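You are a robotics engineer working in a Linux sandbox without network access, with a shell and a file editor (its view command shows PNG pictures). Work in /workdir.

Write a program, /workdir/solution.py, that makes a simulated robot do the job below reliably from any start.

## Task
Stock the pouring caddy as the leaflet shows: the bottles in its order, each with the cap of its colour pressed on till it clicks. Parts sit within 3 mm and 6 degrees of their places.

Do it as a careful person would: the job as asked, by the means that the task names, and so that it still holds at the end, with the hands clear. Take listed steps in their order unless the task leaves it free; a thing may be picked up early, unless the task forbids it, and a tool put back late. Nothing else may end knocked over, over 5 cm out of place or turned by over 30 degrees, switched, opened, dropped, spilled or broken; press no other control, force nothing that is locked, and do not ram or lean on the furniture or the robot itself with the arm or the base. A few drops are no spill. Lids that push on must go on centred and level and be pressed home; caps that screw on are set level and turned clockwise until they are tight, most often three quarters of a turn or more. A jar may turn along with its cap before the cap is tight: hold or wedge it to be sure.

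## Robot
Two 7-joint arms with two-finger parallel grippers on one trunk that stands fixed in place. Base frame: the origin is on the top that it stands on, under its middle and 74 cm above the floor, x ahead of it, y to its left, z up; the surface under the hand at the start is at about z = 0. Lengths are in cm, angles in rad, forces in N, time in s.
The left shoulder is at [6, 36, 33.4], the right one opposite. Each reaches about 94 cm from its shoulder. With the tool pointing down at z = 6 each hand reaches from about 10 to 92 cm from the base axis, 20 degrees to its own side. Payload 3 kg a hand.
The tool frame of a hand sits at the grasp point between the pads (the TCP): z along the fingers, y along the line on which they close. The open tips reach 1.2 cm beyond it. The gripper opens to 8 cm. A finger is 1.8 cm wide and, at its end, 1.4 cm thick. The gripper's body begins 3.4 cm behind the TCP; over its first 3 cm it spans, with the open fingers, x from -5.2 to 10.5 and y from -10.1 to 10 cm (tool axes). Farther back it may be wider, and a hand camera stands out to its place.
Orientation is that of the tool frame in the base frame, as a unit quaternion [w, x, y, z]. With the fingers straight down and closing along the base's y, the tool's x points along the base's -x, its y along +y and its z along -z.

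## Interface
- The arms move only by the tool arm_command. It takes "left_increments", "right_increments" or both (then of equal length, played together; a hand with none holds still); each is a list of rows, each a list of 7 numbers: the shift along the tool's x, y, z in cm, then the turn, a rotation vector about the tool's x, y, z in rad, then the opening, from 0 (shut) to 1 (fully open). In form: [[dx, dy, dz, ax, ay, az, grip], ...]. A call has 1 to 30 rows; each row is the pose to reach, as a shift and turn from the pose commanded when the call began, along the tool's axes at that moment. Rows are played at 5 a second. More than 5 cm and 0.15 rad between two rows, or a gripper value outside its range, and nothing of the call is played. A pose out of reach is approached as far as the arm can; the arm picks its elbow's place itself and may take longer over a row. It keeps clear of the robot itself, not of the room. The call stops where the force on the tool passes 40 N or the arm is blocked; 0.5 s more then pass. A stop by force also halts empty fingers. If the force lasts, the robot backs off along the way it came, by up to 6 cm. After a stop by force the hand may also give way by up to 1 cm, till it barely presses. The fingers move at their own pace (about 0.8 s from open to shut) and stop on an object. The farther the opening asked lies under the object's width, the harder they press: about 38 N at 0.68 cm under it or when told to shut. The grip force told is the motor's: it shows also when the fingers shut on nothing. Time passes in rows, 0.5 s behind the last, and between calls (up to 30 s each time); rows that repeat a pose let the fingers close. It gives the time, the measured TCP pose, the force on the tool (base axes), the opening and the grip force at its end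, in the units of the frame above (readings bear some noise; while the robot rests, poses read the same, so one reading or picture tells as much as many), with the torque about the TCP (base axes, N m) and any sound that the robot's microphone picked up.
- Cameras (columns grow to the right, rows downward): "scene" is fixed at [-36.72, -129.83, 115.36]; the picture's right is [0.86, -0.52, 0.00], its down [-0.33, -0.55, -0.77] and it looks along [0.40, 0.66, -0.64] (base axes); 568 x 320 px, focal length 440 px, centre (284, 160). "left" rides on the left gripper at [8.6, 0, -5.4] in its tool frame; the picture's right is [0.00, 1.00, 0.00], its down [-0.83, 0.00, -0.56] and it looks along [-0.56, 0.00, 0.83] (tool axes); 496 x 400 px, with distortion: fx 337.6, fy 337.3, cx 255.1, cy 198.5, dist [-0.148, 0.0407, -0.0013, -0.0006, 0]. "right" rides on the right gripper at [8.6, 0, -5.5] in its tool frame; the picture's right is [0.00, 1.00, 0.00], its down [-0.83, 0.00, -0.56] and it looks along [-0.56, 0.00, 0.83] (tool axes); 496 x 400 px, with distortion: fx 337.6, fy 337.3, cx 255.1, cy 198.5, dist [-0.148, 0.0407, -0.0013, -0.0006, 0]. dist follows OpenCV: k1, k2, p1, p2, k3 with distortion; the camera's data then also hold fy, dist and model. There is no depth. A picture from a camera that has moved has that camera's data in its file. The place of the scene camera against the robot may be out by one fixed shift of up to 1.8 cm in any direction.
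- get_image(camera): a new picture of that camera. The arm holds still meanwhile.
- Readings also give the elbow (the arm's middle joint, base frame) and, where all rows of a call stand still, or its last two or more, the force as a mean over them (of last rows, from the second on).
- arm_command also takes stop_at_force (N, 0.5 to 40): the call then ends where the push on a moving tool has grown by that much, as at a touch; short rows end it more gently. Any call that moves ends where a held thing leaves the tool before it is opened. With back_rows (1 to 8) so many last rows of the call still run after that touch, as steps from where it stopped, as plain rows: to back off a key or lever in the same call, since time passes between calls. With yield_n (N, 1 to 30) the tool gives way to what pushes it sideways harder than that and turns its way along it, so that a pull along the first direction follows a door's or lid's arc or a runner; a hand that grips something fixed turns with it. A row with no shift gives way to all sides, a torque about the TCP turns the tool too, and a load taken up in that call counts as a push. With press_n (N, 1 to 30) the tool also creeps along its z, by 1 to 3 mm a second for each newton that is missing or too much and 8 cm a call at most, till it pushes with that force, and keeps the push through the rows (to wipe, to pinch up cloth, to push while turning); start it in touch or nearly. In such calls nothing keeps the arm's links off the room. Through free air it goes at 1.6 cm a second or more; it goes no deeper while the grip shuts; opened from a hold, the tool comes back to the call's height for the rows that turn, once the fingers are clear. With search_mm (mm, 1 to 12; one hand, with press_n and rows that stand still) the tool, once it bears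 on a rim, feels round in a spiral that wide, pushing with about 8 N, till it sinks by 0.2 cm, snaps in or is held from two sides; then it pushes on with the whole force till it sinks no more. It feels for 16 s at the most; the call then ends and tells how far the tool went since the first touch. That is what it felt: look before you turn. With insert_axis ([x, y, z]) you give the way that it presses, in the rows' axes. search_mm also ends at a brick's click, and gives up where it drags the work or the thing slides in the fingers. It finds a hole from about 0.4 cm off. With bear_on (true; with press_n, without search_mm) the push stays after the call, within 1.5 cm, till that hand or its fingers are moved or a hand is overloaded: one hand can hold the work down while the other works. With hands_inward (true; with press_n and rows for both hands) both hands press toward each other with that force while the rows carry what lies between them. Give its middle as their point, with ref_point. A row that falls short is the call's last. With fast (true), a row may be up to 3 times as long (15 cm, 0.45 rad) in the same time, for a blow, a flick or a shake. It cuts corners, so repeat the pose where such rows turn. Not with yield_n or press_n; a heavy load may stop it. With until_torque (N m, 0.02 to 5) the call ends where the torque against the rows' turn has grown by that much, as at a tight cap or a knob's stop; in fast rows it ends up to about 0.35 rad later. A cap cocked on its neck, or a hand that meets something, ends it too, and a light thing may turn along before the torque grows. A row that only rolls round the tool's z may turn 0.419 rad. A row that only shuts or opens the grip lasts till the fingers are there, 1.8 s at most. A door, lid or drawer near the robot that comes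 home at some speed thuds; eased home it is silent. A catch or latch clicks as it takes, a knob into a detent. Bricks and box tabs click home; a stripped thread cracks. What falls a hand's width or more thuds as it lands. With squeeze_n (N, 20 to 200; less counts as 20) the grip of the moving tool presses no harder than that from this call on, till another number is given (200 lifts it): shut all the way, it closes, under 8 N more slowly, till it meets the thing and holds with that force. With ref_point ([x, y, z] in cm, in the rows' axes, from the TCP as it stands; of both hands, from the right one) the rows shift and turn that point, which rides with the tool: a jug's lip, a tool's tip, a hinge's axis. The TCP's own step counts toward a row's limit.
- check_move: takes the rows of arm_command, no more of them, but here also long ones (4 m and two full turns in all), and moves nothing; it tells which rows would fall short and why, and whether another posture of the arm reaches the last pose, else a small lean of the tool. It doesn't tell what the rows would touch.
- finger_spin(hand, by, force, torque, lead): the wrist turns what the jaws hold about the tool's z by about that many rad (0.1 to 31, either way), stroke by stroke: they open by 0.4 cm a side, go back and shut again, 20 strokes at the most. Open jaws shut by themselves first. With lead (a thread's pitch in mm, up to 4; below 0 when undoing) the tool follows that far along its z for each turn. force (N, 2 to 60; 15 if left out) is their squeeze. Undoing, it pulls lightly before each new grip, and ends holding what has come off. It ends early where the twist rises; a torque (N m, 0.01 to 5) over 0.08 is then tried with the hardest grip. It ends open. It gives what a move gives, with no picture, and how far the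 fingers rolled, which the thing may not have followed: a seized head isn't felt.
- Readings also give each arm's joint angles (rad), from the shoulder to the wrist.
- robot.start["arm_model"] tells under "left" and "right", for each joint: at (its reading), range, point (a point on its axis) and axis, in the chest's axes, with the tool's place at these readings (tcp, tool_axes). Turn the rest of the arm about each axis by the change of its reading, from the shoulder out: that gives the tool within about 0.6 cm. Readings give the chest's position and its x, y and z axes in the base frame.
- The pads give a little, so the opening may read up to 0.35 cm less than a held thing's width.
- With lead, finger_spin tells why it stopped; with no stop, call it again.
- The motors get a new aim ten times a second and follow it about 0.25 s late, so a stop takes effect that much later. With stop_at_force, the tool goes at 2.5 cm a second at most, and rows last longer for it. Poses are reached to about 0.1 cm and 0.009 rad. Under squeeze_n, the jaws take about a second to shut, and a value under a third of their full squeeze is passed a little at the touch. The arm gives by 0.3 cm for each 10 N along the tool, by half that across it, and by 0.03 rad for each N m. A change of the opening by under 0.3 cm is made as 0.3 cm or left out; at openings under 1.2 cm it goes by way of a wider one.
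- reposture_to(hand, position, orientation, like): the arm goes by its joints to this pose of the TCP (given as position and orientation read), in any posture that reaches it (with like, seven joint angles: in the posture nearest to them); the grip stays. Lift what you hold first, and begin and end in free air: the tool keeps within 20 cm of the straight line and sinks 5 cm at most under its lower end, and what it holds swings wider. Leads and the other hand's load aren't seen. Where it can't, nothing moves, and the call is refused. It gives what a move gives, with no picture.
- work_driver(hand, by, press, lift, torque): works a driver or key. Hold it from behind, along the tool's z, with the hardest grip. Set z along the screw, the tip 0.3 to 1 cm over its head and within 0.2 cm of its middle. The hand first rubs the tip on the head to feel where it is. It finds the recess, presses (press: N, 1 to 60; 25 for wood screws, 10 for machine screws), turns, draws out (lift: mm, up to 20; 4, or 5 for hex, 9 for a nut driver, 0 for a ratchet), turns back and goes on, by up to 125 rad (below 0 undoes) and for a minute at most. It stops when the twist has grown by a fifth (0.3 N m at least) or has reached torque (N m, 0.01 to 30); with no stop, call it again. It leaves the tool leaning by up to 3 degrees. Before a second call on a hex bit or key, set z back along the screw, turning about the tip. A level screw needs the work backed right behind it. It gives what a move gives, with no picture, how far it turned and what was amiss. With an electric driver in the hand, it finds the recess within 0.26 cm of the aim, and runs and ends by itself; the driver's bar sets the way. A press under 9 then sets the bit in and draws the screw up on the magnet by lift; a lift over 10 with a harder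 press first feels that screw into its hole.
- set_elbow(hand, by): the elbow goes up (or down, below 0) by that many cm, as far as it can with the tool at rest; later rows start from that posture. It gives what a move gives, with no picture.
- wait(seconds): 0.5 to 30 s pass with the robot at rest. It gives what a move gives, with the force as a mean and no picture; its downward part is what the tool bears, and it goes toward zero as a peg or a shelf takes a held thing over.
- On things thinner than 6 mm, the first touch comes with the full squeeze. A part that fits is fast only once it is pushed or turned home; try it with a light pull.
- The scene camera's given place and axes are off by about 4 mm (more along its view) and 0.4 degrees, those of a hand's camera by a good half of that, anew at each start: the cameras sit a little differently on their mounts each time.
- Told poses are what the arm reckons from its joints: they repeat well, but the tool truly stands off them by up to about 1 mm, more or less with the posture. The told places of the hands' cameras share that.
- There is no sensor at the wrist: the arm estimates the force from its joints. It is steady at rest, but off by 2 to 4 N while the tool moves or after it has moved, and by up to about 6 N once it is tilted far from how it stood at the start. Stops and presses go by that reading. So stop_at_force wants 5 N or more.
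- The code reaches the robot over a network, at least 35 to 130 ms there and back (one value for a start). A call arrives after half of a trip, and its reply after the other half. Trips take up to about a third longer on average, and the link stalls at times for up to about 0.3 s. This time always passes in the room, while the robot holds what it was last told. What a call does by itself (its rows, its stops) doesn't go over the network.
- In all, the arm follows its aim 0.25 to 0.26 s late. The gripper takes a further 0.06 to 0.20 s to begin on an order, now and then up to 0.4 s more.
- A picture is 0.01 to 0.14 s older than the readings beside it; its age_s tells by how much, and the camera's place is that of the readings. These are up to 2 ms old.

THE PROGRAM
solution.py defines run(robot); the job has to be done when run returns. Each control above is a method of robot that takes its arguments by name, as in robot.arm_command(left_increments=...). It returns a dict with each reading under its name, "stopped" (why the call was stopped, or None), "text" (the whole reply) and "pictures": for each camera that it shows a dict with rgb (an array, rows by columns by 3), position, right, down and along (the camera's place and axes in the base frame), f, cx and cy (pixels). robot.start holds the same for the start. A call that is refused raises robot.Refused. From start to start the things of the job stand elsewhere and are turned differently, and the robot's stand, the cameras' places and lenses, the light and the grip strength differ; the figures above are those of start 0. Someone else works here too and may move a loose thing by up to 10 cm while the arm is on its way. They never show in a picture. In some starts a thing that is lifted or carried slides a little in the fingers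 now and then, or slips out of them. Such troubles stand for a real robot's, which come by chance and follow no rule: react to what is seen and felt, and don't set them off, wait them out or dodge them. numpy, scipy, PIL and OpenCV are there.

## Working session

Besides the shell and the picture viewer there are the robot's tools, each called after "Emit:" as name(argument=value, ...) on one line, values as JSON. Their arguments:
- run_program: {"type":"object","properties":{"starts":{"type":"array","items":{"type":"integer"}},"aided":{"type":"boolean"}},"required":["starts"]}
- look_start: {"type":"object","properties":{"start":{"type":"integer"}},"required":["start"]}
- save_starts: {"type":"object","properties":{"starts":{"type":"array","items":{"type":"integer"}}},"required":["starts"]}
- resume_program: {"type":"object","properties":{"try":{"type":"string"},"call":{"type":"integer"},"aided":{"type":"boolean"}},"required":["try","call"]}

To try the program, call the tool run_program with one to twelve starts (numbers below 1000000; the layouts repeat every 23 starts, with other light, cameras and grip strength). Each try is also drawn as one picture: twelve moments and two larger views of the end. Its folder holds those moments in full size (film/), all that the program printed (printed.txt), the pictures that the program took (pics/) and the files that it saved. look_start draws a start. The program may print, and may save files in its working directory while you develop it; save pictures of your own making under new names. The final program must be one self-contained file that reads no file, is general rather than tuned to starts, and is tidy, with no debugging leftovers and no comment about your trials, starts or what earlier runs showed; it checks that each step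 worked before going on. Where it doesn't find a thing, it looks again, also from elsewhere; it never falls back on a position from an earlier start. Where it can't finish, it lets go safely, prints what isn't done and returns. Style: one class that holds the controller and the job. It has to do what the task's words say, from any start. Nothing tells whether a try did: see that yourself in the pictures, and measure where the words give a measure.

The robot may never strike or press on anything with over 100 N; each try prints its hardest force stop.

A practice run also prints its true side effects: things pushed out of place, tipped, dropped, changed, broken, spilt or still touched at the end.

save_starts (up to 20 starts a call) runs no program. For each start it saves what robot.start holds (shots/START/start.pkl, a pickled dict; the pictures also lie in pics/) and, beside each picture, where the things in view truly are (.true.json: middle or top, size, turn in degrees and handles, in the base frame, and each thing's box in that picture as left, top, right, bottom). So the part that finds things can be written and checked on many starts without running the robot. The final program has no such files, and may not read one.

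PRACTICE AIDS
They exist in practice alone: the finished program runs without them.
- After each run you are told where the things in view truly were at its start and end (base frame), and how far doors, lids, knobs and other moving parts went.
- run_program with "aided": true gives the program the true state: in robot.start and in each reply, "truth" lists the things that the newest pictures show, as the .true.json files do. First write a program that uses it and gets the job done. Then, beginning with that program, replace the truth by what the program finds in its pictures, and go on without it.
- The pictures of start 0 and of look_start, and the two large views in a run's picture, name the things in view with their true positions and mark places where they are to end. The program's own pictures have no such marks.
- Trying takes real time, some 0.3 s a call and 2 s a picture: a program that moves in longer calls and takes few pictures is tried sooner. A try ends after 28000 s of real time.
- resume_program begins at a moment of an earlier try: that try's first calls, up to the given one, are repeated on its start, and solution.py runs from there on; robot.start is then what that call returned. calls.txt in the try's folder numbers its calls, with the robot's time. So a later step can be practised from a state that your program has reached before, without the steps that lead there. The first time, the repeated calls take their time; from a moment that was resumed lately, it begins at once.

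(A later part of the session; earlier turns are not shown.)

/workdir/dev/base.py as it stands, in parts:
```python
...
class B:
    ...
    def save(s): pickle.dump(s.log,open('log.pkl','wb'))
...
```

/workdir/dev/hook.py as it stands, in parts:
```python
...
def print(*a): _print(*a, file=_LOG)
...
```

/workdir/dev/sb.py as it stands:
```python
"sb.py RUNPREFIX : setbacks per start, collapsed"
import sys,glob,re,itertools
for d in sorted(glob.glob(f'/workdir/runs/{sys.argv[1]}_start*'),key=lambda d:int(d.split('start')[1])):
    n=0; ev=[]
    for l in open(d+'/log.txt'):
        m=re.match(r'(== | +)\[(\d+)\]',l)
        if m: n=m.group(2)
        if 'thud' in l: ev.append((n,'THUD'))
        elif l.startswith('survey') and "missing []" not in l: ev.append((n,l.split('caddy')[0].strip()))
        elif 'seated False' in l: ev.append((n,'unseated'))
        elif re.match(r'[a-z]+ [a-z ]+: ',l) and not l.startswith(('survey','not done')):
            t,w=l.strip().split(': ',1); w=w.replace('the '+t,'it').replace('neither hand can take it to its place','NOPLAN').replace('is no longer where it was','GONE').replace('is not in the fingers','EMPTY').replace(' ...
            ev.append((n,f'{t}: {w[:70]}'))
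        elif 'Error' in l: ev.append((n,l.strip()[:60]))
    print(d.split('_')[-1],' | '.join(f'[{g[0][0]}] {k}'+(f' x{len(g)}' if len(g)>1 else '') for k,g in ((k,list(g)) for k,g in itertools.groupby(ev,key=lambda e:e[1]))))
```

```bash
cd /workdir && python3 dev/build.py final && python3 dev/lint.py solution.py; wc solution.py; cmp solution.py dev/final_ctx18b.py; ls runs | tail -5; python3 dev/sb.py 38 | cut -c1-220 | head -80
```

```text
2162 lines
unknown attrs {'FAR'}
  2161  14931 121006 solution.py
038_start180
038_start181
038_start182
038_start184
038_start185
```

```bash
cd /workdir && cat dev/sb.py; python3 dev/sb.py 038 | cut -c1-220 | head -80
```

```text
"sb.py RUNPREFIX : setbacks per start, collapsed"
import sys,glob,re,itertools
for d in sorted(glob.glob(f'/workdir/runs/{sys.argv[1]}_start*'),key=lambda d:int(d.split('start')[1])):
    n=0; ev=[]
    for l in open(d+'/log.txt'):
        m=re.match(r'(== | +)\[(\d+)\]',l)
        if m: n=m.group(2)
        if 'thud' in l: ev.append((n,'THUD'))
        elif l.startswith('survey') and "missing []" not in l: ev.append((n,l.split('caddy')[0].strip()))
        elif 'seated False' in l: ev.append((n,'unseated'))
        elif re.match(r'[a-z]+ [a-z ]+: ',l) and not l.startswith(('survey','not done')):
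            t,w=l.strip().split(': ',1); w=w.replace('the '+t,'it').replace('neither hand can take it to its place','NOPLAN').replace('is no longer where it was','GONE').replace('is not in the fingers','EMPTY').replace('stopped in row','row').split('; the commanded')[0]
            ev.append((n,f'{t}: {w[:70]}'))
        elif 'Error' in l: ev.append((n,l.strip()[:60]))
    print(d.split('_')[-1],' | '.join(f'[{g[0][0]}] {k}'+(f' x{len(g)}' if len(g)>1 else '') for k,g in ((k,list(g)) for k,g in itertools.groupby(ev,key=lambda e:e[1]))))
start172 
start173 [1029] birch stirrer: it does not go in
start174 [535] white split cup: the right arm falls short | [536] white split cup: no free way for the right arm | [543] white split cup: the right arm falls short
start175 [296] red cap: it GONE | [759] sky measuring cup: it does not go in
start176 [526] white split cup: row 4 (right hand): the force on the tool changed by as much as was as x3 | [743] sky measuring cup: it does not go in
start178 [285] red cap: it GONE | [836] sky measuring cup: it does not go in
start179 
start180 
start181 [262] THUD | [262] green cap: stopped (left hand): the held thing left the tool | [485] red cap: it EMPTY | [1014] birch stirrer: it has shifted
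start182 [127] THUD | [127] purple bottle: it EMPTY | [336] THUD | [336] red cap: stopped (left hand): the held thing left the tool | [780] sky measuring cup: it EMPTY | [834] sky measuring cup: it does not go in
start184 [325] red cap: the left arm falls short | [561] purple cap: it EMPTY
start185 [347] yellow cap: it GONE | [465] purple cap: it does not go in x3
```

Emit:
run_program(starts=[186,187,188,189,190,191,192,193,194,195,196,197], aided=false)

```text
start 186: the program ran to its end; ended at 1186 s after 809 calls; force stops 0; side effects: none; picture: runs/039_start186/film.png
truly, at the start (base frame, cm): pouring caddy middle [31.1, 48.1, 2.1], turned -92.0 degrees; red paint bottle middle [38.1, 77.1, 4.9], turned -12.0 degrees; orange paint bottle middle [45.6, 77.3, 4.9], turned -180.0 degrees; yellow paint bottle middle [41.5, 83.8, 4.9], turned -146.0 degrees; green paint bottle middle [26.9, 76.6, 4.9], turned -25.0 degrees; blue paint bottle middle [43.7, 67.7, 4.9], turned -48.0 degrees; purple paint bottle middle [13.7, 74.2, 4.9], turned 131.0 degrees; split cup middle [43.7, 14.2, 2.5], turned -119.0 degrees; cup divider middle [44.7, 55.5, 3.8], turned -85.0 degrees; paint stirrer middle [45.5, 45.7, 6.3], turned 5.0 degrees; cup divider middle [45.1, 50.5, 3.8], turned -85.0 degrees; paint stirrer middle [46.0, 40.7, 6.3], turned 5.0 degrees; flower strainer middle [31.5, 21.9, 2.7], turned -104.0 degrees; small black canvas middle [49.3, 32.5, 0.9], turned 175.0 degrees; red spout cap middle [15.4, 57.1, 0.9], turned 50.0 degrees; yellow spout cap middle [54.6, 19.6, 0.9], turned -142.0 degrees
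truly, at the end (base frame, cm): pouring caddy middle [31.0, 48.1, 2.1], turned -92.0 degrees; red paint bottle middle [35.4, 56.2, 6.0], turned -14.0 degrees; orange paint bottle middle [34.9, 39.9, 6.0], turned 133.0 degrees; yellow paint bottle middle [35.2, 50.7, 6.0], turned 152.0 degrees; green paint bottle middle [35.7, 61.5, 6.0], turned -28.0 degrees; blue paint bottle middle [34.7, 34.5, 6.0], turned -141.0 degrees; purple paint bottle middle [35.1, 45.3, 6.0], turned 99.0 degrees; split cup middle [28.0, 60.0, 3.6], turned 88.0 degrees; cup divider middle [27.9, 58.7, 4.8], turned -91.0 degrees; paint stirrer middle [28.9, 32.8, 6.9], turned -92.0 degrees; cup divider middle [28.0, 61.3, 4.8], turned -92.0 degrees; paint stirrer middle [25.3, 32.8, 6.9], turned 88.0 degrees; measuring cup middle [27.8, 51.8, 3.5], turned -63.0 degrees; flower strainer middle [27.5, 45.1, 3.8], turned 89.0 degrees; small black canvas middle [27.2, 38.3, 4.0], turned 178.0 degrees; red spout cap middle [35.4, 56.2, 10.3], turned 35.0 degrees

start 187: the program ran to its end; ended at 1507 s after 939 calls; force stops 0; side effects: none; picture: runs/039_start187/film.png
truly, at the start (base frame, cm): pouring caddy middle [30.8, 36.8, 2.1], turned -90.0 degrees; red paint bottle middle [18.5, 34.1, 4.9], turned 135.0 degrees; yellow paint bottle middle [43.9, 56.6, 4.9], turned 69.0 degrees; green paint bottle middle [29.5, 71.3, 4.9], turned 109.0 degrees; blue paint bottle middle [52.4, 68.3, 4.9], turned 175.0 degrees; split cup middle [43.5, -7.9, 2.5], turned -19.0 degrees; cup divider middle [44.0, 44.5, 3.8], turned -90.0 degrees; paint stirrer middle [44.0, 34.7, 6.3], turned 0.0 degrees; cup divider middle [44.0, 39.5, 3.8], turned -90.0 degrees; paint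 stirrer middle [44.0, 29.7, 6.3], turned 0.0 degrees; measuring cup middle [50.2, 3.1, 2.4], turned 13.0 degrees; flower strainer middle [9.8, 20.0, 2.7], turned 77.0 degrees; small black canvas middle [34.8, 10.5, 0.9], turned -20.0 degrees; red spout cap middle [44.0, 22.8, 0.9], turned 161.0 degrees; orange spout cap middle [41.9, 14.4, 0.9], turned 91.0 degrees; yellow spout cap middle [12.9, 5.3, 0.9], turned 26.0 degrees
truly, at the end (base frame, cm): pouring caddy middle [30.8, 36.8, 2.1], turned -90.0 degrees; red paint bottle middle [35.0, 44.8, 6.0], turned 74.0 degrees; orange paint bottle middle [35.0, 28.7, 6.0], turned -111.0 degrees; yellow paint bottle middle [35.0, 39.5, 6.0], turned 14.0 degrees; green paint bottle middle [35.0, 50.2, 6.0], turned 95.0 degrees; blue paint bottle middle [35.1, 23.4, 6.0], turned 55.0 degrees; purple paint bottle middle [35.1, 34.1, 6.0], turned -93.0 degrees; split cup middle [27.3, 48.6, 3.6], turned -90.0 degrees; cup divider middle [27.4, 47.3, 4.8], turned -90.0 degrees; paint stirrer middle [29.3, 21.3, 6.9], turned 90.0 degrees; cup divider middle [27.3, 49.9, 4.8], turned -89.0 degrees; paint stirrer middle [25.7, 21.3, 6.9], turned 90.0 degrees; measuring cup middle [27.4, 40.4, 3.5], turned -108.0 degrees; flower strainer middle [27.5, 33.5, 3.8], turned -178.0 degrees; small black canvas middle [27.4, 26.8, 4.0], turned -89.0 degrees; red spout cap middle [35.0, 44.8, 10.3], turned -8.0 degrees
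yellow bottle: the yellow bottle is not in the fingers

start 188: the program ran to its end; ended at 1260 s after 829 calls; force stops 0; side effects: none; picture: runs/039_start188/film.png
truly, at the start (base frame, cm): pouring caddy middle [30.5, 26.1, 2.1], turned -95.0 degrees; red paint bottle middle [44.8, 60.7, 4.9], turned 131.0 degrees; orange paint bottle middle [45.7, 69.5, 4.9], turned 157.0 degrees; yellow paint bottle middle [24.5, 50.6, 4.9], turned -39.0 degrees; green paint bottle middle [34.6, 48.8, 4.9], turned -92.0 degrees; split cup middle [38.0, -9.6, 2.5], turned -107.0 degrees; cup divider middle [46.9, 37.0, 3.8], turned -89.0 degrees; paint stirrer middle [47.0, 27.2, 6.3], turned 1.0 degrees; cup divider middle [46.9, 32.0, 3.8], turned -89.0 degrees; paint stirrer middle [47.1, 22.2, 6.3], turned 1.0 degrees; measuring cup middle [25.7, 1.9, 2.4], turned 10.0 degrees; flower strainer middle [61.0, 0.5, 2.7], turned 81.0 degrees; small black canvas middle [46.8, 13.8, 0.9], turned -148.0 degrees; red spout cap middle [20.7, -7.0, 0.9], turned -128.0 degrees; orange spout cap middle [43.7, 4.7, 0.9], turned 92.0 degrees; yellow spout cap middle [51.4, -13.9, 0.9], turned 99.0 degrees
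truly, at the end (base frame, cm): pouring caddy middle [30.5, 26.1, 2.1], turned -95.0 degrees; red paint bottle middle [35.3, 34.0, 6.0], turned 112.0 degrees; orange paint bottle middle [34.0, 17.8, 6.0], turned 33.0 degrees; yellow paint bottle middle [34.8, 28.5, 6.0], turned -118.0 degrees; green paint bottle middle [35.7, 39.2, 6.0], turned -112.0 degrees; blue paint bottle middle [33.5, 12.4, 6.0], turned 1.0 degrees; purple paint bottle middle [34.3, 23.1, 6.0], turned 118.0 degrees; split cup middle [28.0, 38.1, 3.6], turned 86.0 degrees; cup divider middle [27.9, 36.8, 4.8], turned 86.0 degrees; paint stirrer middle [27.6, 10.8, 6.9], turned 85.0 degrees; cup divider middle [28.1, 39.4, 4.8], turned -94.0 degrees; paint stirrer middle [24.0, 11.1, 6.9], turned 86.0 degrees; measuring cup middle [27.4, 30.0, 3.5], turned -24.0 degrees; flower strainer middle [26.8, 23.2, 3.8], turned 61.0 degrees; small black canvas middle [26.2, 16.4, 4.0], turned 176.0 degrees; red spout cap middle [35.3, 34.0, 10.3], turned -72.0 degrees
orange cap: the white split cup is no longer where it was

start 189: the program ran to its end; ended at 1508 s after 985 calls; force stops 0; side effects: none; picture: runs/039_start189/film.png
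truly, at the start (base frame, cm): pouring caddy middle [19.4, 9.5, 2.1], turned 71.0 degrees; red paint bottle middle [40.0, 22.5, 4.9], turned 41.0 degrees; orange paint bottle middle [39.9, 49.4, 4.9], turned 165.0 degrees; yellow paint bottle middle [24.1, 47.2, 4.9], turned 29.0 degrees; green paint bottle middle [44.0, 32.8, 4.9], turned 95.0 degrees; blue paint bottle middle [35.4, 43.1, 4.9], turned 148.0 degrees; purple paint bottle middle [47.2, 20.3, 4.9], turned -59.0 degrees; split cup middle [49.4, -28.1, 2.5], turned -167.0 degrees; cup divider middle [47.6, 12.1, 3.8], turned -90.0 degrees; paint stirrer middle [47.5, -2.8, 6.3], turned 0.0 degrees; measuring cup middle [49.5, -18.0, 2.4], turned 30.0 degrees; flower strainer middle [37.6, -7.9, 2.7], turned 175.0 degrees; small black canvas middle [32.0, -20.5, 0.9], turned 64.0 degrees; red spout cap middle [38.2, 1.8, 0.9], turned -100.0 degrees; orange spout cap middle [20.9, -30.6, 0.9], turned -105.0 degrees; yellow spout cap middle [38.6, -16.5, 0.9], turned -87.0 degrees
truly, at the end (base frame, cm): pouring caddy middle [19.4, 9.5, 2.1], turned 71.0 degrees; red paint bottle middle [12.7, 3.3, 6.0], turned 66.0 degrees; orange paint bottle middle [18.1, 18.6, 6.0], turned 116.0 degrees; yellow paint bottle middle [14.5, 8.4, 6.0], turned 100.0 degrees; green paint bottle middle [11.0, -1.8, 6.0], turned -179.0 degrees; blue paint bottle middle [19.9, 23.7, 6.0], turned -141.0 degrees; purple paint bottle middle [16.3, 13.5, 6.0], turned -34.0 degrees; split cup middle [18.8, -2.7, 3.6], turned 71.0 degrees; cup divider middle [19.2, -1.5, 4.8], turned 71.0 degrees; paint stirrer middle [26.1, 23.5, 6.9], turned 71.0 degrees; cup divider middle [18.4, -4.0, 4.8], turned 71.0 degrees; measuring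 cup middle [21.4, 5.0, 3.5], turned 84.0 degrees; flower strainer middle [23.6, 11.4, 3.8], turned -100.0 degrees; small black canvas middle [26.0, 17.8, 4.0], turned 71.0 degrees; red spout cap middle [12.7, 3.3, 10.3], turned -40.0 degrees; orange spout cap middle [18.1, 18.6, 10.3], turned -41.0 degrees
birch stirrer: the birch stirrer does not go in
birch stirrer: the birch stirrer does not go in

start 190: the program ran to its end; ended at 1414 s after 950 calls; force stops 0; side effects: none; picture: runs/039_start190/film.png
truly, at the start (base frame, cm): pouring caddy middle [31.0, 17.0, 2.1], turned -90.0 degrees; red paint bottle middle [24.6, 43.1, 4.9], turned 9.0 degrees; orange paint bottle middle [18.0, 42.3, 4.9], turned -131.0 degrees; yellow paint bottle middle [35.9, 40.2, 4.9], turned -12.0 degrees; green paint bottle middle [52.6, 46.5, 4.9], turned 42.0 degrees; blue paint bottle middle [35.1, 57.2, 4.9], turned 49.0 degrees; purple paint bottle middle [46.2, 46.8, 4.9], turned 10.0 degrees; split cup middle [28.0, -12.3, 2.5], turned -166.0 degrees; cup divider middle [47.6, 25.5, 3.8], turned -102.0 degrees; paint stirrer middle [45.6, 16.0, 6.3], turned -12.0 degrees; cup divider middle [46.6, 20.7, 3.8], turned -102.0 degrees; paint stirrer middle [44.5, 11.1, 6.3], turned -12.0 degrees; measuring cup middle [23.7, -28.8, 2.4], turned 51.0 degrees; flower strainer middle [44.7, 2.3, 2.7], turned 46.0 degrees; small black canvas middle [53.1, -27.2, 0.9], turned -70.0 degrees; red spout cap middle [19.2, 16.3, 0.9], turned 142.0 degrees
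truly, at the end (base frame, cm): pouring caddy middle [31.0, 17.0, 2.1], turned -90.0 degrees; red paint bottle middle [35.1, 25.0, 6.0], turned -7.0 degrees; orange paint bottle middle [35.1, 8.9, 6.0], turned -131.0 degrees; yellow paint bottle middle [35.2, 19.7, 6.0], turned 3.0 degrees; green paint bottle middle [35.1, 30.4, 6.0], turned 70.0 degrees; blue paint bottle middle [35.2, 3.6, 6.0], turned -11.0 degrees; purple paint bottle middle [35.1, 14.2, 6.0], turned 26.0 degrees; split cup middle [27.5, 28.8, 3.6], turned 90.0 degrees; cup divider middle [27.5, 27.4, 4.8], turned -90.0 degrees; paint stirrer middle [29.4, 1.4, 6.9], turned -90.0 degrees; cup divider middle [27.5, 30.1, 4.8], turned -90.0 degrees; paint stirrer middle [25.8, 1.4, 6.9], turned -90.0 degrees; measuring cup middle [27.6, 20.6, 3.5], turned -159.0 degrees; flower strainer middle [27.6, 13.7, 3.8], turned 93.0 degrees; small black canvas middle [27.6, 6.9, 4.0], turned 0.0 degrees; red spout cap middle [35.1, 25.0, 10.3], turned -82.0 degrees
orange bottle: the left arm has not reached its posture
orange bottle: the left arm has not reached its posture
yellow cap: the yellow cap is no longer where it was
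orange cap: stopped (right hand): the held thing left the tool; the commanded pose is now the measured one
birch stirrer: the birch stirrer does not go in

start 191: the program ran to its end; ended at 1610 s after 1024 calls; force stops 0; side effects: none; picture: runs/039_start191/film.png
truly, at the start (base frame, cm): pouring caddy middle [29.0, 14.2, 2.1], turned -92.0 degrees; red paint bottle middle [31.8, 37.8, 4.9], turned 86.0 degrees; orange paint bottle middle [24.9, 53.4, 4.9], turned -63.0 degrees; yellow paint bottle middle [49.5, 35.8, 4.9], turned 63.0 degrees; green paint bottle middle [7.3, 20.8, 4.9], turned 156.0 degrees; blue paint bottle middle [41.3, 36.6, 4.9], turned 19.0 degrees; purple paint bottle middle [36.3, 49.3, 4.9], turned 45.0 degrees; split cup middle [25.7, -11.4, 2.5], turned -119.0 degrees; cup divider middle [45.5, 24.2, 3.8], turned -87.0 degrees; paint stirrer middle [45.9, 14.4, 6.3], turned 3.0 degrees; cup divider middle [45.7, 19.2, 3.8], turned -87.0 degrees; paint stirrer middle [46.2, 9.4, 6.3], turned 3.0 degrees; measuring cup middle [34.9, -21.5, 2.4], turned -63.0 degrees; flower strainer middle [54.4, -9.9, 2.7], turned 79.0 degrees; small black canvas middle [42.6, -0.1, 0.9], turned 90.0 degrees; red spout cap middle [50.1, -4.3, 0.9], turned -15.0 degrees
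truly, at the end (base frame, cm): pouring caddy middle [28.9, 14.2, 2.1], turned -91.0 degrees; red paint bottle middle [33.3, 22.3, 6.0], turned 99.0 degrees; orange paint bottle middle [32.9, 6.1, 6.0], turned 160.0 degrees; yellow paint bottle middle [33.2, 16.9, 6.0], turned -28.0 degrees; green paint bottle middle [33.4, 27.6, 6.0], turned 141.0 degrees; blue paint bottle middle [32.9, 0.7, 6.0], turned -28.0 degrees; purple paint bottle middle [33.1, 11.5, 6.0], turned -121.0 degrees; split cup middle [25.7, 26.2, 3.6], turned -91.0 degrees; cup divider middle [25.7, 24.9, 4.8], turned 88.0 degrees; paint stirrer middle [27.0, -1.2, 6.9], turned -91.0 degrees; cup divider middle [25.8, 27.5, 4.8], turned -91.0 degrees; paint stirrer middle [23.5, -1.2, 6.9], turned 89.0 degrees; measuring cup middle [25.7, 17.9, 3.5], turned 132.0 degrees; flower strainer middle [25.5, 11.2, 3.8], turned 108.0 degrees; small black canvas middle [25.3, 4.3, 4.0], turned -91.0 degrees; red spout cap middle [33.3, 22.3, 10.3], turned -12.0 degrees
yellow cap: the yellow cap is not in the fingers

start 192: the program ran to its end; ended at 1192 s after 791 calls; force stops 0; side effects: none; picture: runs/039_start192/film.png
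truly, at the start (base frame, cm): pouring caddy middle [22.1, 8.5, 2.1], turned -113.0 degrees; red paint bottle middle [29.6, 46.3, 4.9], turned -75.0 degrees; orange paint bottle middle [49.0, 40.9, 4.9], turned -29.0 degrees; yellow paint bottle middle [41.9, 30.1, 4.9], turned -47.0 degrees; green paint bottle middle [41.9, 37.4, 4.9], turned 70.0 degrees; blue paint bottle middle [18.9, 34.7, 4.9], turned -102.0 degrees; purple paint bottle middle [40.7, 21.1, 4.9], turned -119.0 degrees; split cup middle [20.8, -36.4, 2.5], turned -130.0 degrees; cup divider middle [47.6, 13.5, 3.8], turned -86.0 degrees; paint stirrer middle [48.4, 3.7, 6.3], turned 4.0 degrees; cup divider middle [48.0, 8.5, 3.8], turned -86.0 degrees; paint stirrer middle [48.8, -1.3, 6.3], turned 4.0 degrees; measuring cup middle [40.0, -0.3, 2.4], turned -174.0 degrees; flower strainer middle [28.5, -24.4, 2.7], turned -130.0 degrees; small black canvas middle [8.8, -21.6, 0.9], turned 112.0 degrees; red spout cap middle [44.0, -9.9, 0.9], turned -143.0 degrees
truly, at the end (base frame, cm): pouring caddy middle [22.1, 8.5, 2.1], turned -112.0 degrees; red paint bottle middle [29.1, 14.4, 6.0], turned -158.0 degrees; orange paint bottle middle [23.0, -0.6, 6.0], turned -82.0 degrees; yellow paint bottle middle [27.0, 9.3, 6.0], turned -71.0 degrees; green paint bottle middle [31.2, 19.2, 6.0], turned 78.0 degrees; blue paint bottle middle [20.9, -5.6, 6.0], turned -124.0 degrees; purple paint bottle middle [24.9, 4.3, 6.0], turned -142.0 degrees; split cup middle [23.5, 20.6, 3.6], turned -112.0 degrees; cup divider middle [23.0, 19.4, 4.8], turned 68.0 degrees; paint stirrer middle [14.7, -5.3, 6.9], turned -112.0 degrees; cup divider middle [24.1, 21.8, 4.8], turned 67.0 degrees; paint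 stirrer middle [11.4, -3.8, 6.9], turned 68.0 degrees; measuring cup middle [20.5, 13.1, 3.5], turned 147.0 degrees; flower strainer middle [17.8, 6.8, 3.8], turned 177.0 degrees; small black canvas middle [15.2, 0.5, 4.0], turned -22.0 degrees; red spout cap middle [29.1, 14.4, 10.3], turned 0.0 degrees
yellow cap: the yellow cap is no longer where it was

start 193: the program ran to its end; ended at 2141 s after 1389 calls; force stops 0; side effects: none; picture: runs/039_start193/film.png
truly, at the start (base frame, cm): pouring caddy middle [25.9, 49.8, 2.1], turned -88.0 degrees; red paint bottle middle [8.9, 76.0, 4.9], turned 154.0 degrees; orange paint bottle middle [7.2, 47.6, 4.9], turned -158.0 degrees; yellow paint bottle middle [27.5, 92.7, 4.9], turned 137.0 degrees; green paint bottle middle [29.8, 85.0, 4.9], turned -99.0 degrees; blue paint bottle middle [41.3, 78.5, 4.9], turned 81.0 degrees; purple paint bottle middle [16.7, 73.2, 4.9], turned 76.0 degrees; split cup middle [22.2, 6.1, 2.5], turned -103.0 degrees; cup divider middle [40.4, 55.5, 3.8], turned -93.0 degrees; paint stirrer middle [40.0, 45.7, 6.3], turned -3.0 degrees; cup divider middle [40.2, 50.5, 3.8], turned -93.0 degrees; paint stirrer middle [39.7, 40.7, 6.3], turned -3.0 degrees; flower strainer middle [37.5, 8.8, 2.7], turned 120.0 degrees; small black canvas middle [34.8, 17.2, 0.9], turned 7.0 degrees; green spout cap middle [40.0, 34.3, 0.9], turned 60.0 degrees
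truly, at the end (base frame, cm): pouring caddy middle [26.0, 49.8, 2.1], turned -88.0 degrees; red paint bottle middle [29.8, 58.0, 6.0], turned -145.0 degrees; orange paint bottle middle [30.5, 41.9, 6.0], turned 9.0 degrees; yellow paint bottle middle [30.0, 52.7, 6.0], turned 155.0 degrees; green paint bottle middle [29.7, 63.4, 6.0], turned -77.0 degrees; blue paint bottle middle [30.6, 36.5, 6.0], turned 82.0 degrees; purple paint bottle middle [30.3, 47.3, 6.0], turned 34.0 degrees; split cup middle [22.1, 61.5, 3.6], turned 92.0 degrees; cup divider middle [22.2, 60.2, 4.8], turned -88.0 degrees; paint stirrer middle [25.0, 34.3, 6.9], turned -88.0 degrees; cup divider middle [22.1, 62.8, 4.8], turned -87.0 degrees; paint stirrer middle [21.3, 34.1, 6.9], turned 92.0 degrees; measuring cup middle [22.5, 53.2, 3.5], turned 69.0 degrees; flower strainer middle [22.7, 46.5, 3.8], turned -118.0 degrees; small black canvas middle [23.0, 39.7, 4.0], turned -88.0 degrees; red spout cap middle [29.8, 58.0, 10.3], turned 39.0 degrees
green bottle: the green bottle is not in the fingers
red bottle: the red bottle is not in the fingers
purple bottle: the purple bottle is not in the fingers
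blue bottle: stopped (left hand): the held thing left the tool; the commanded pose is now the measured one
yellow cap: the yellow cap is not in the fingers
birch stirrer: the birch stirrer does not go in

start 194: the program ran to its end; ended at 1535 s after 1002 calls; force stops 0; side effects: none; picture: runs/039_start194/film.png
truly, at the start (base frame, cm): pouring caddy middle [29.2, 12.0, 2.1], turned -91.0 degrees; red paint bottle middle [26.4, 35.3, 4.9], turned -122.0 degrees; orange paint bottle middle [40.7, 47.8, 4.9], turned 9.0 degrees; yellow paint bottle middle [57.8, 54.4, 4.9], turned 102.0 degrees; green paint bottle middle [36.7, 40.9, 4.9], turned 108.0 degrees; purple paint bottle middle [43.0, 32.6, 4.9], turned 4.0 degrees; split cup middle [39.5, -26.8, 2.5], turned 115.0 degrees; cup divider middle [43.6, 22.9, 3.8], turned -85.0 degrees; paint stirrer middle [44.4, 13.1, 6.3], turned 5.0 degrees; cup divider middle [44.0, 17.9, 3.8], turned -85.0 degrees; paint stirrer middle [44.9, 8.1, 6.3], turned 5.0 degrees; measuring cup middle [10.3, 4.2, 2.4], turned -87.0 degrees; flower strainer middle [43.4, 0.9, 2.7], turned 85.0 degrees; small black canvas middle [47.0, -13.2, 0.9], turned -13.0 degrees; red spout cap middle [14.3, -16.4, 0.9], turned -122.0 degrees; orange spout cap middle [61.1, -9.0, 0.9], turned -180.0 degrees
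truly, at the end (base frame, cm): pouring caddy middle [29.2, 12.0, 2.1], turned -91.0 degrees; red paint bottle middle [33.5, 20.0, 6.0], turned 163.0 degrees; orange paint bottle middle [33.2, 3.9, 6.0], turned 127.0 degrees; yellow paint bottle middle [33.4, 14.7, 6.0], turned 40.0 degrees; green paint bottle middle [33.5, 25.4, 6.0], turned 77.0 degrees; blue paint bottle middle [33.1, -1.6, 6.0], turned -87.0 degrees; purple paint bottle middle [33.3, 9.3, 6.0], turned -27.0 degrees; split cup middle [25.9, 23.8, 3.6], turned 89.0 degrees; cup divider middle [25.9, 22.5, 4.8], turned -91.0 degrees; paint stirrer middle [27.2, -3.5, 6.9], turned 89.0 degrees; cup divider middle [25.9, 25.1, 4.8], turned -91.0 degrees; paint stirrer middle [23.8, -3.5, 6.9], turned 89.0 degrees; measuring cup middle [25.8, 15.6, 3.5], turned 75.0 degrees; flower strainer middle [25.7, 8.8, 3.8], turned 70.0 degrees; small black canvas middle [25.6, 2.1, 4.0], turned -1.0 degrees; orange spout cap middle [33.2, 3.9, 10.3], turned -98.0 degrees
truly, parts that move: workshop door lever turns from 0 (shut) to 40 (open) degrees: -0 at the start, -0 to -0 on the way, -0 at the end
orange bottle: the orange bottle is not in the fingers
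orange bottle: stopped in row 2 (left hand): the force on the tool changed by as much as was asked; the commanded pose now lies on the row's line, as far along as the tool got
blue bottle: the blue bottle is not in the fingers
blue cap: stopped (left hand): the held thing left the tool; the commanded pose is now the measured one

start 195: the program ran to its end; ended at 1558 s after 1006 calls; force stops 0; side effects: none; picture: runs/039_start195/film.png
truly, at the start (base frame, cm): pouring caddy middle [30.8, -6.4, 2.1], turned -94.0 degrees; red paint bottle middle [35.7, 32.3, 4.9], turned 73.0 degrees; orange paint bottle middle [20.3, 25.8, 4.9], turned 125.0 degrees; yellow paint bottle middle [42.4, 33.4, 4.9], turned -8.0 degrees; green paint bottle middle [32.1, 41.0, 4.9], turned 155.0 degrees; blue paint bottle middle [16.6, 12.1, 4.9], turned 180.0 degrees; purple paint bottle middle [31.3, 25.8, 4.9], turned 51.0 degrees; split cup middle [53.4, -32.5, 2.5], turned 103.0 degrees; cup divider middle [48.9, 6.5, 3.8], turned -100.0 degrees; paint stirrer middle [47.2, -3.1, 6.3], turned -10.0 degrees; cup divider middle [48.1, 1.6, 3.8], turned -100.0 degrees; paint stirrer middle [46.3, -8.1, 6.3], turned -10.0 degrees; measuring cup middle [23.5, -36.0, 2.4], turned -24.0 degrees; flower strainer middle [35.2, -30.8, 2.7], turned 120.0 degrees; small black canvas middle [46.0, -22.1, 0.9], turned -124.0 degrees; red spout cap middle [15.0, -3.8, 0.9], turned 60.0 degrees
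truly, at the end (base frame, cm): pouring caddy middle [30.8, -6.4, 2.1], turned -94.0 degrees; red paint bottle middle [35.5, 1.3, 6.0], turned 153.0 degrees; orange paint bottle middle [34.4, -14.8, 6.0], turned 137.0 degrees; yellow paint bottle middle [35.2, -3.9, 6.0], turned 33.0 degrees; green paint bottle middle [35.8, 6.7, 6.0], turned -133.0 degrees; blue paint bottle middle [34.0, -20.2, 6.0], turned 146.0 degrees; purple paint bottle middle [34.8, -9.4, 6.0], turned 2.0 degrees; split cup middle [28.2, 5.6, 3.6], turned -94.0 degrees; cup divider middle [28.1, 4.3, 4.8], turned 86.0 degrees; paint stirrer middle [28.2, -21.8, 6.9], turned -94.0 degrees; cup divider middle [28.3, 6.9, 4.8], turned -94.0 degrees; paint stirrer middle [24.6, -21.5, 6.9], turned -94.0 degrees; measuring cup middle [27.6, -2.7, 3.5], turned 7.0 degrees; flower strainer middle [27.2, -9.4, 3.8], turned 161.0 degrees; small black canvas middle [26.7, -16.2, 4.0], turned 86.0 degrees; red spout cap middle [35.5, 1.3, 10.3], turned -97.0 degrees
red bottle: the red bottle is not in the fingers
red bottle: the red bottle is not in the fingers
red bottle: the red bottle is not in the fingers
purple cap: the purple cap is not in the fingers
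sky measuring cup: stopped (left hand): the held thing left the tool; the commanded pose is now the measured one

start 196: the program ran to its end; ended at 1383 s after 903 calls; force stops 0; side effects: none; picture: runs/039_start196/film.png
truly, at the start (base frame, cm): pouring caddy middle [31.0, 17.0, 2.1], turned -90.0 degrees; red paint bottle middle [33.1, 50.2, 4.9], turned 122.0 degrees; orange paint bottle middle [47.9, 48.6, 4.9], turned -41.0 degrees; green paint bottle middle [29.7, 58.7, 4.9], turned 144.0 degrees; blue paint bottle middle [43.1, 37.1, 4.9], turned -32.0 degrees; purple paint bottle middle [20.8, 40.1, 4.9], turned 41.0 degrees; split cup middle [38.2, -16.1, 2.5], turned 63.0 degrees; cup divider middle [44.9, 23.2, 3.8], turned -91.0 degrees; paint stirrer middle [44.7, 13.4, 6.3], turned -1.0 degrees; cup divider middle [44.8, 18.2, 3.8], turned -91.0 degrees; paint stirrer middle [44.7, 8.4, 6.3], turned -1.0 degrees; measuring cup middle [23.5, -16.5, 2.4], turned -115.0 degrees; flower strainer middle [39.5, -29.7, 2.7], turned -177.0 degrees; small black canvas middle [14.4, -17.7, 0.9], turned 163.0 degrees; red spout cap middle [61.4, -14.6, 0.9], turned 179.0 degrees; orange spout cap middle [28.9, -25.7, 0.9], turned 40.0 degrees
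truly, at the end (base frame, cm): pouring caddy middle [31.0, 17.0, 2.1], turned -90.0 degrees; red paint bottle middle [35.1, 25.1, 6.0], turned 92.0 degrees; orange paint bottle middle [35.2, 8.9, 6.0], turned -117.0 degrees; yellow paint bottle middle [35.2, 19.7, 6.0], turned 178.0 degrees; green paint bottle middle [35.1, 30.5, 6.0], turned 111.0 degrees; blue paint bottle middle [35.1, 3.5, 6.0], turned -42.0 degrees; purple paint bottle middle [35.2, 14.3, 6.0], turned -79.0 degrees; split cup middle [27.5, 28.8, 3.6], turned -90.0 degrees; cup divider middle [27.6, 27.5, 4.8], turned -90.0 degrees; paint stirrer middle [29.4, 1.5, 6.9], turned -90.0 degrees; cup divider middle [27.6, 30.1, 4.8], turned -90.0 degrees; paint stirrer middle [25.8, 1.5, 6.9], turned 90.0 degrees; measuring cup middle [27.6, 20.6, 3.5], turned 50.0 degrees; flower strainer middle [27.5, 13.8, 3.8], turned 168.0 degrees; small black canvas middle [27.6, 7.0, 4.0], turned -90.0 degrees; red spout cap middle [35.1, 25.1, 10.3], turned -7.0 degrees

start 197: the program ran to its end; ended at 1249 s after 834 calls; force stops 0; side effects: none; picture: runs/039_start197/film.png
truly, at the start (base frame, cm): pouring caddy middle [30.4, 18.0, 2.1], turned -87.0 degrees; red paint bottle middle [42.7, 52.1, 4.9], turned 8.0 degrees; orange paint bottle middle [47.4, 40.5, 4.9], turned -174.0 degrees; yellow paint bottle middle [17.2, 45.6, 4.9], turned 93.0 degrees; green paint bottle middle [16.1, 4.7, 4.9], turned 123.0 degrees; blue paint bottle middle [38.8, 40.2, 4.9], turned -102.0 degrees; purple paint bottle middle [25.5, 41.9, 4.9], turned -177.0 degrees; split cup middle [47.0, 1.5, 2.5], turned 172.0 degrees; cup divider middle [45.6, 25.6, 3.8], turned -88.0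 degrees; paint stirrer middle [46.0, 15.8, 6.3], turned 2.0 degrees; cup divider middle [45.8, 20.6, 3.8], turned -88.0 degrees; paint stirrer middle [46.2, 10.8, 6.3], turned 2.0 degrees; measuring cup middle [49.1, -5.7, 2.4], turned -28.0 degrees; flower strainer middle [33.0, -9.6, 2.7], turned -156.0 degrees; small black canvas middle [46.1, -18.3, 0.9], turned -167.0 degrees; orange spout cap middle [37.9, -16.1, 0.9], turned 47.0 degrees
truly, at the end (base frame, cm): pouring caddy middle [30.3, 17.9, 2.1], turned -87.0 degrees; red paint bottle middle [34.0, 26.2, 6.0], turned 27.0 degrees; orange paint bottle middle [34.9, 10.2, 6.0], turned 100.0 degrees; yellow paint bottle middle [34.5, 20.9, 6.0], turned -99.0 degrees; green paint bottle middle [33.7, 31.6, 6.0], turned 21.0 degrees; purple paint bottle middle [34.6, 15.5, 6.0], turned 96.0 degrees; split cup middle [26.3, 29.6, 3.6], turned -87.0 degrees; cup divider middle [26.3, 28.3, 4.8], turned -87.0 degrees; cup divider middle [26.2, 30.8, 4.8], turned -87.0 degrees; measuring cup middle [26.7, 21.3, 3.5], turned -38.0 degrees; flower strainer middle [27.1, 14.6, 3.8], turned -123.0 degrees; small black canvas middle [27.5, 7.8, 4.0], turned -177.0 degrees; red spout cap middle [34.0, 26.2, 10.3], turned -14.0 degrees; yellow spout cap middle [34.5, 20.9, 10.3], turned -56.0 degrees; green spout cap middle [33.7, 31.6, 10.3], turned 41.0 degrees; blue spout cap middle [35.3, 4.8, 10.3], turned -49.0 degrees
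white split cup: the right arm falls short
white split cup: the right arm falls short
white split cup: no free way for the right arm
sky measuring cup: the sky measuring cup does not go in
```

```bash
cd /workdir && ls runs/039_start186 runs/039_start186/film; grep -l "Not done" runs/039_start*/printed.txt; python3 -c "
from PIL import Image
import glob
for f in sorted(glob.glob('runs/039_start186/film/*'))[-4:]: print(f, Image.open(f).size)
print(Image.open('runs/039_start186/film.png').size)"
```

```text
runs/039_start186:
calls.txt
film
film.png
pics
printed.txt
solution.py

runs/039_start186/film:
00_0s.png
01_39s.png
02_102s.png
03_144s.png
04_202s.png
05_280s.png
06_436s.png
07_598s.png
08_778s.png
09_910s.png
10_1064s.png
11_1186s.png
runs/039_start186/film/08_778s.png (640, 400)
runs/039_start186/film/09_910s.png (640, 400)
runs/039_start186/film/10_1064s.png (640, 400)
runs/039_start186/film/11_1186s.png (640, 400)
(1280, 1000)
```

View /workdir/runs/039_start197/film.png

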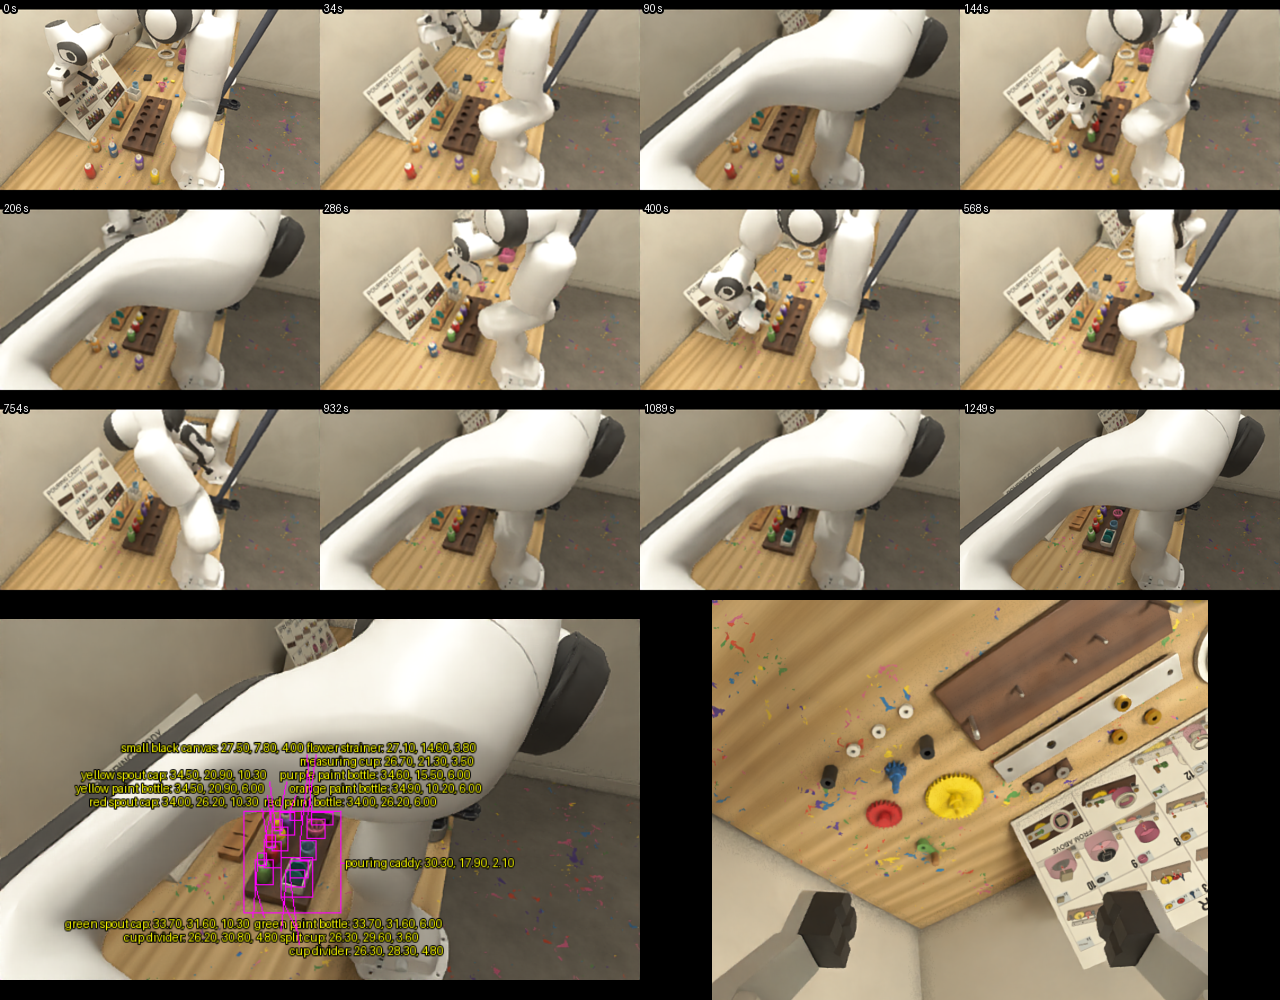

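```bash
cd /workdir && ls runs/039_start197/pics | tail -12; tail -15 runs/039_start197/calls.txt | cut -c1-200; sed -n '/def work/,$p' src/80_job.py | head -150
```

```text
860_right.json
860_right.png
863_right.json
863_right.png
876_right.json
876_right.png
879_right.json
879_right.png
882_right.json
882_right.png
886_right.json
886_right.png
820 1225.4 s wait
821 1225.4 s get_image
822 1228.4 s reposture_to
823 1229.5 s wait
824 1229.5 s get_image
825 1231.4 s reposture_to
826 1233.2 s reposture_to
827 1234.2 s wait
828 1234.3 s get_image
829 1240.5 s reposture_to
830 1242.6 s reposture_to
831 1244.2 s reposture_to
832 1245.9 s reposture_to
833 1247.7 s reposture_to
834 1249.4 s reposture_to
    def work(self):
        try:
            self.start_up()
            self.survey()
            for _ in range(PASSES):
                self.given_up.clear()
                for thing in self.stock:
                    if thing not in self.done and (thing.host is self.caddy or thing.host in self.done):
                        self.put_in(thing)
                self.inspect()
                if self.done == set(self.stock):
                    break
            for hand in HANDS:
                self.park(hand, self.parks(hand)[0])
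        except Setback as setback:
            print(f"Stopped: {setback}")
            if self.load:
                self.let_go()
        for thing in self.stock:
            if thing not in self.done:
                print(f"Not done: the {thing} is not in its place.")


def run(robot):
    CaddyStocker(robot).work()
```

```bash
cd /workdir && cat > dev/endpics.py <<'E'
"endpics.py RUNPREFIX [first last] : per start, the last hand pictures that look at the caddy"
import sys,glob,re
from PIL import Image, ImageDraw
ds=sorted(glob.glob(f'/workdir/runs/{sys.argv[1]}_start*'),key=lambda d:int(d.split('start')[1]))
a,b=int(sys.argv[2]),int(sys.argv[3]); N=3
ds=ds[a:b]
W,H=496,400
im=Image.new('RGB',(W*N,H*len(ds)))
for r,d in enumerate(ds):
    fs=sorted(glob.glob(d+'/pics/*.png'),key=lambda f:int(re.match(r'\d+',f.split('/')[-1]).group()))
    fs=[f for f in fs if 'scene' not in f][-N:]
    for c,f in enumerate(fs):
        p=Image.open(f).convert('RGB'); ImageDraw.Draw(p).text((4,4),d.split('_')[-1]+' '+f.split('/')[-1],fill=(255,255,0))
        im.paste(p,(c*W,r*H))
im.save('/workdir/pics/m.png')
E
python3 dev/endpics.py 039 0 3; cp pics/m.png pics/e0.png; python3 dev/endpics.py 039 3 6; cp pics/m.png pics/e1.png; python3 dev/endpics.py 039 6 9; cp pics/m.png pics/e2.png; python3 dev/endpics.py 039 9 12; cp pics/m.png pics/e3.png
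```

```text
(no output)
```

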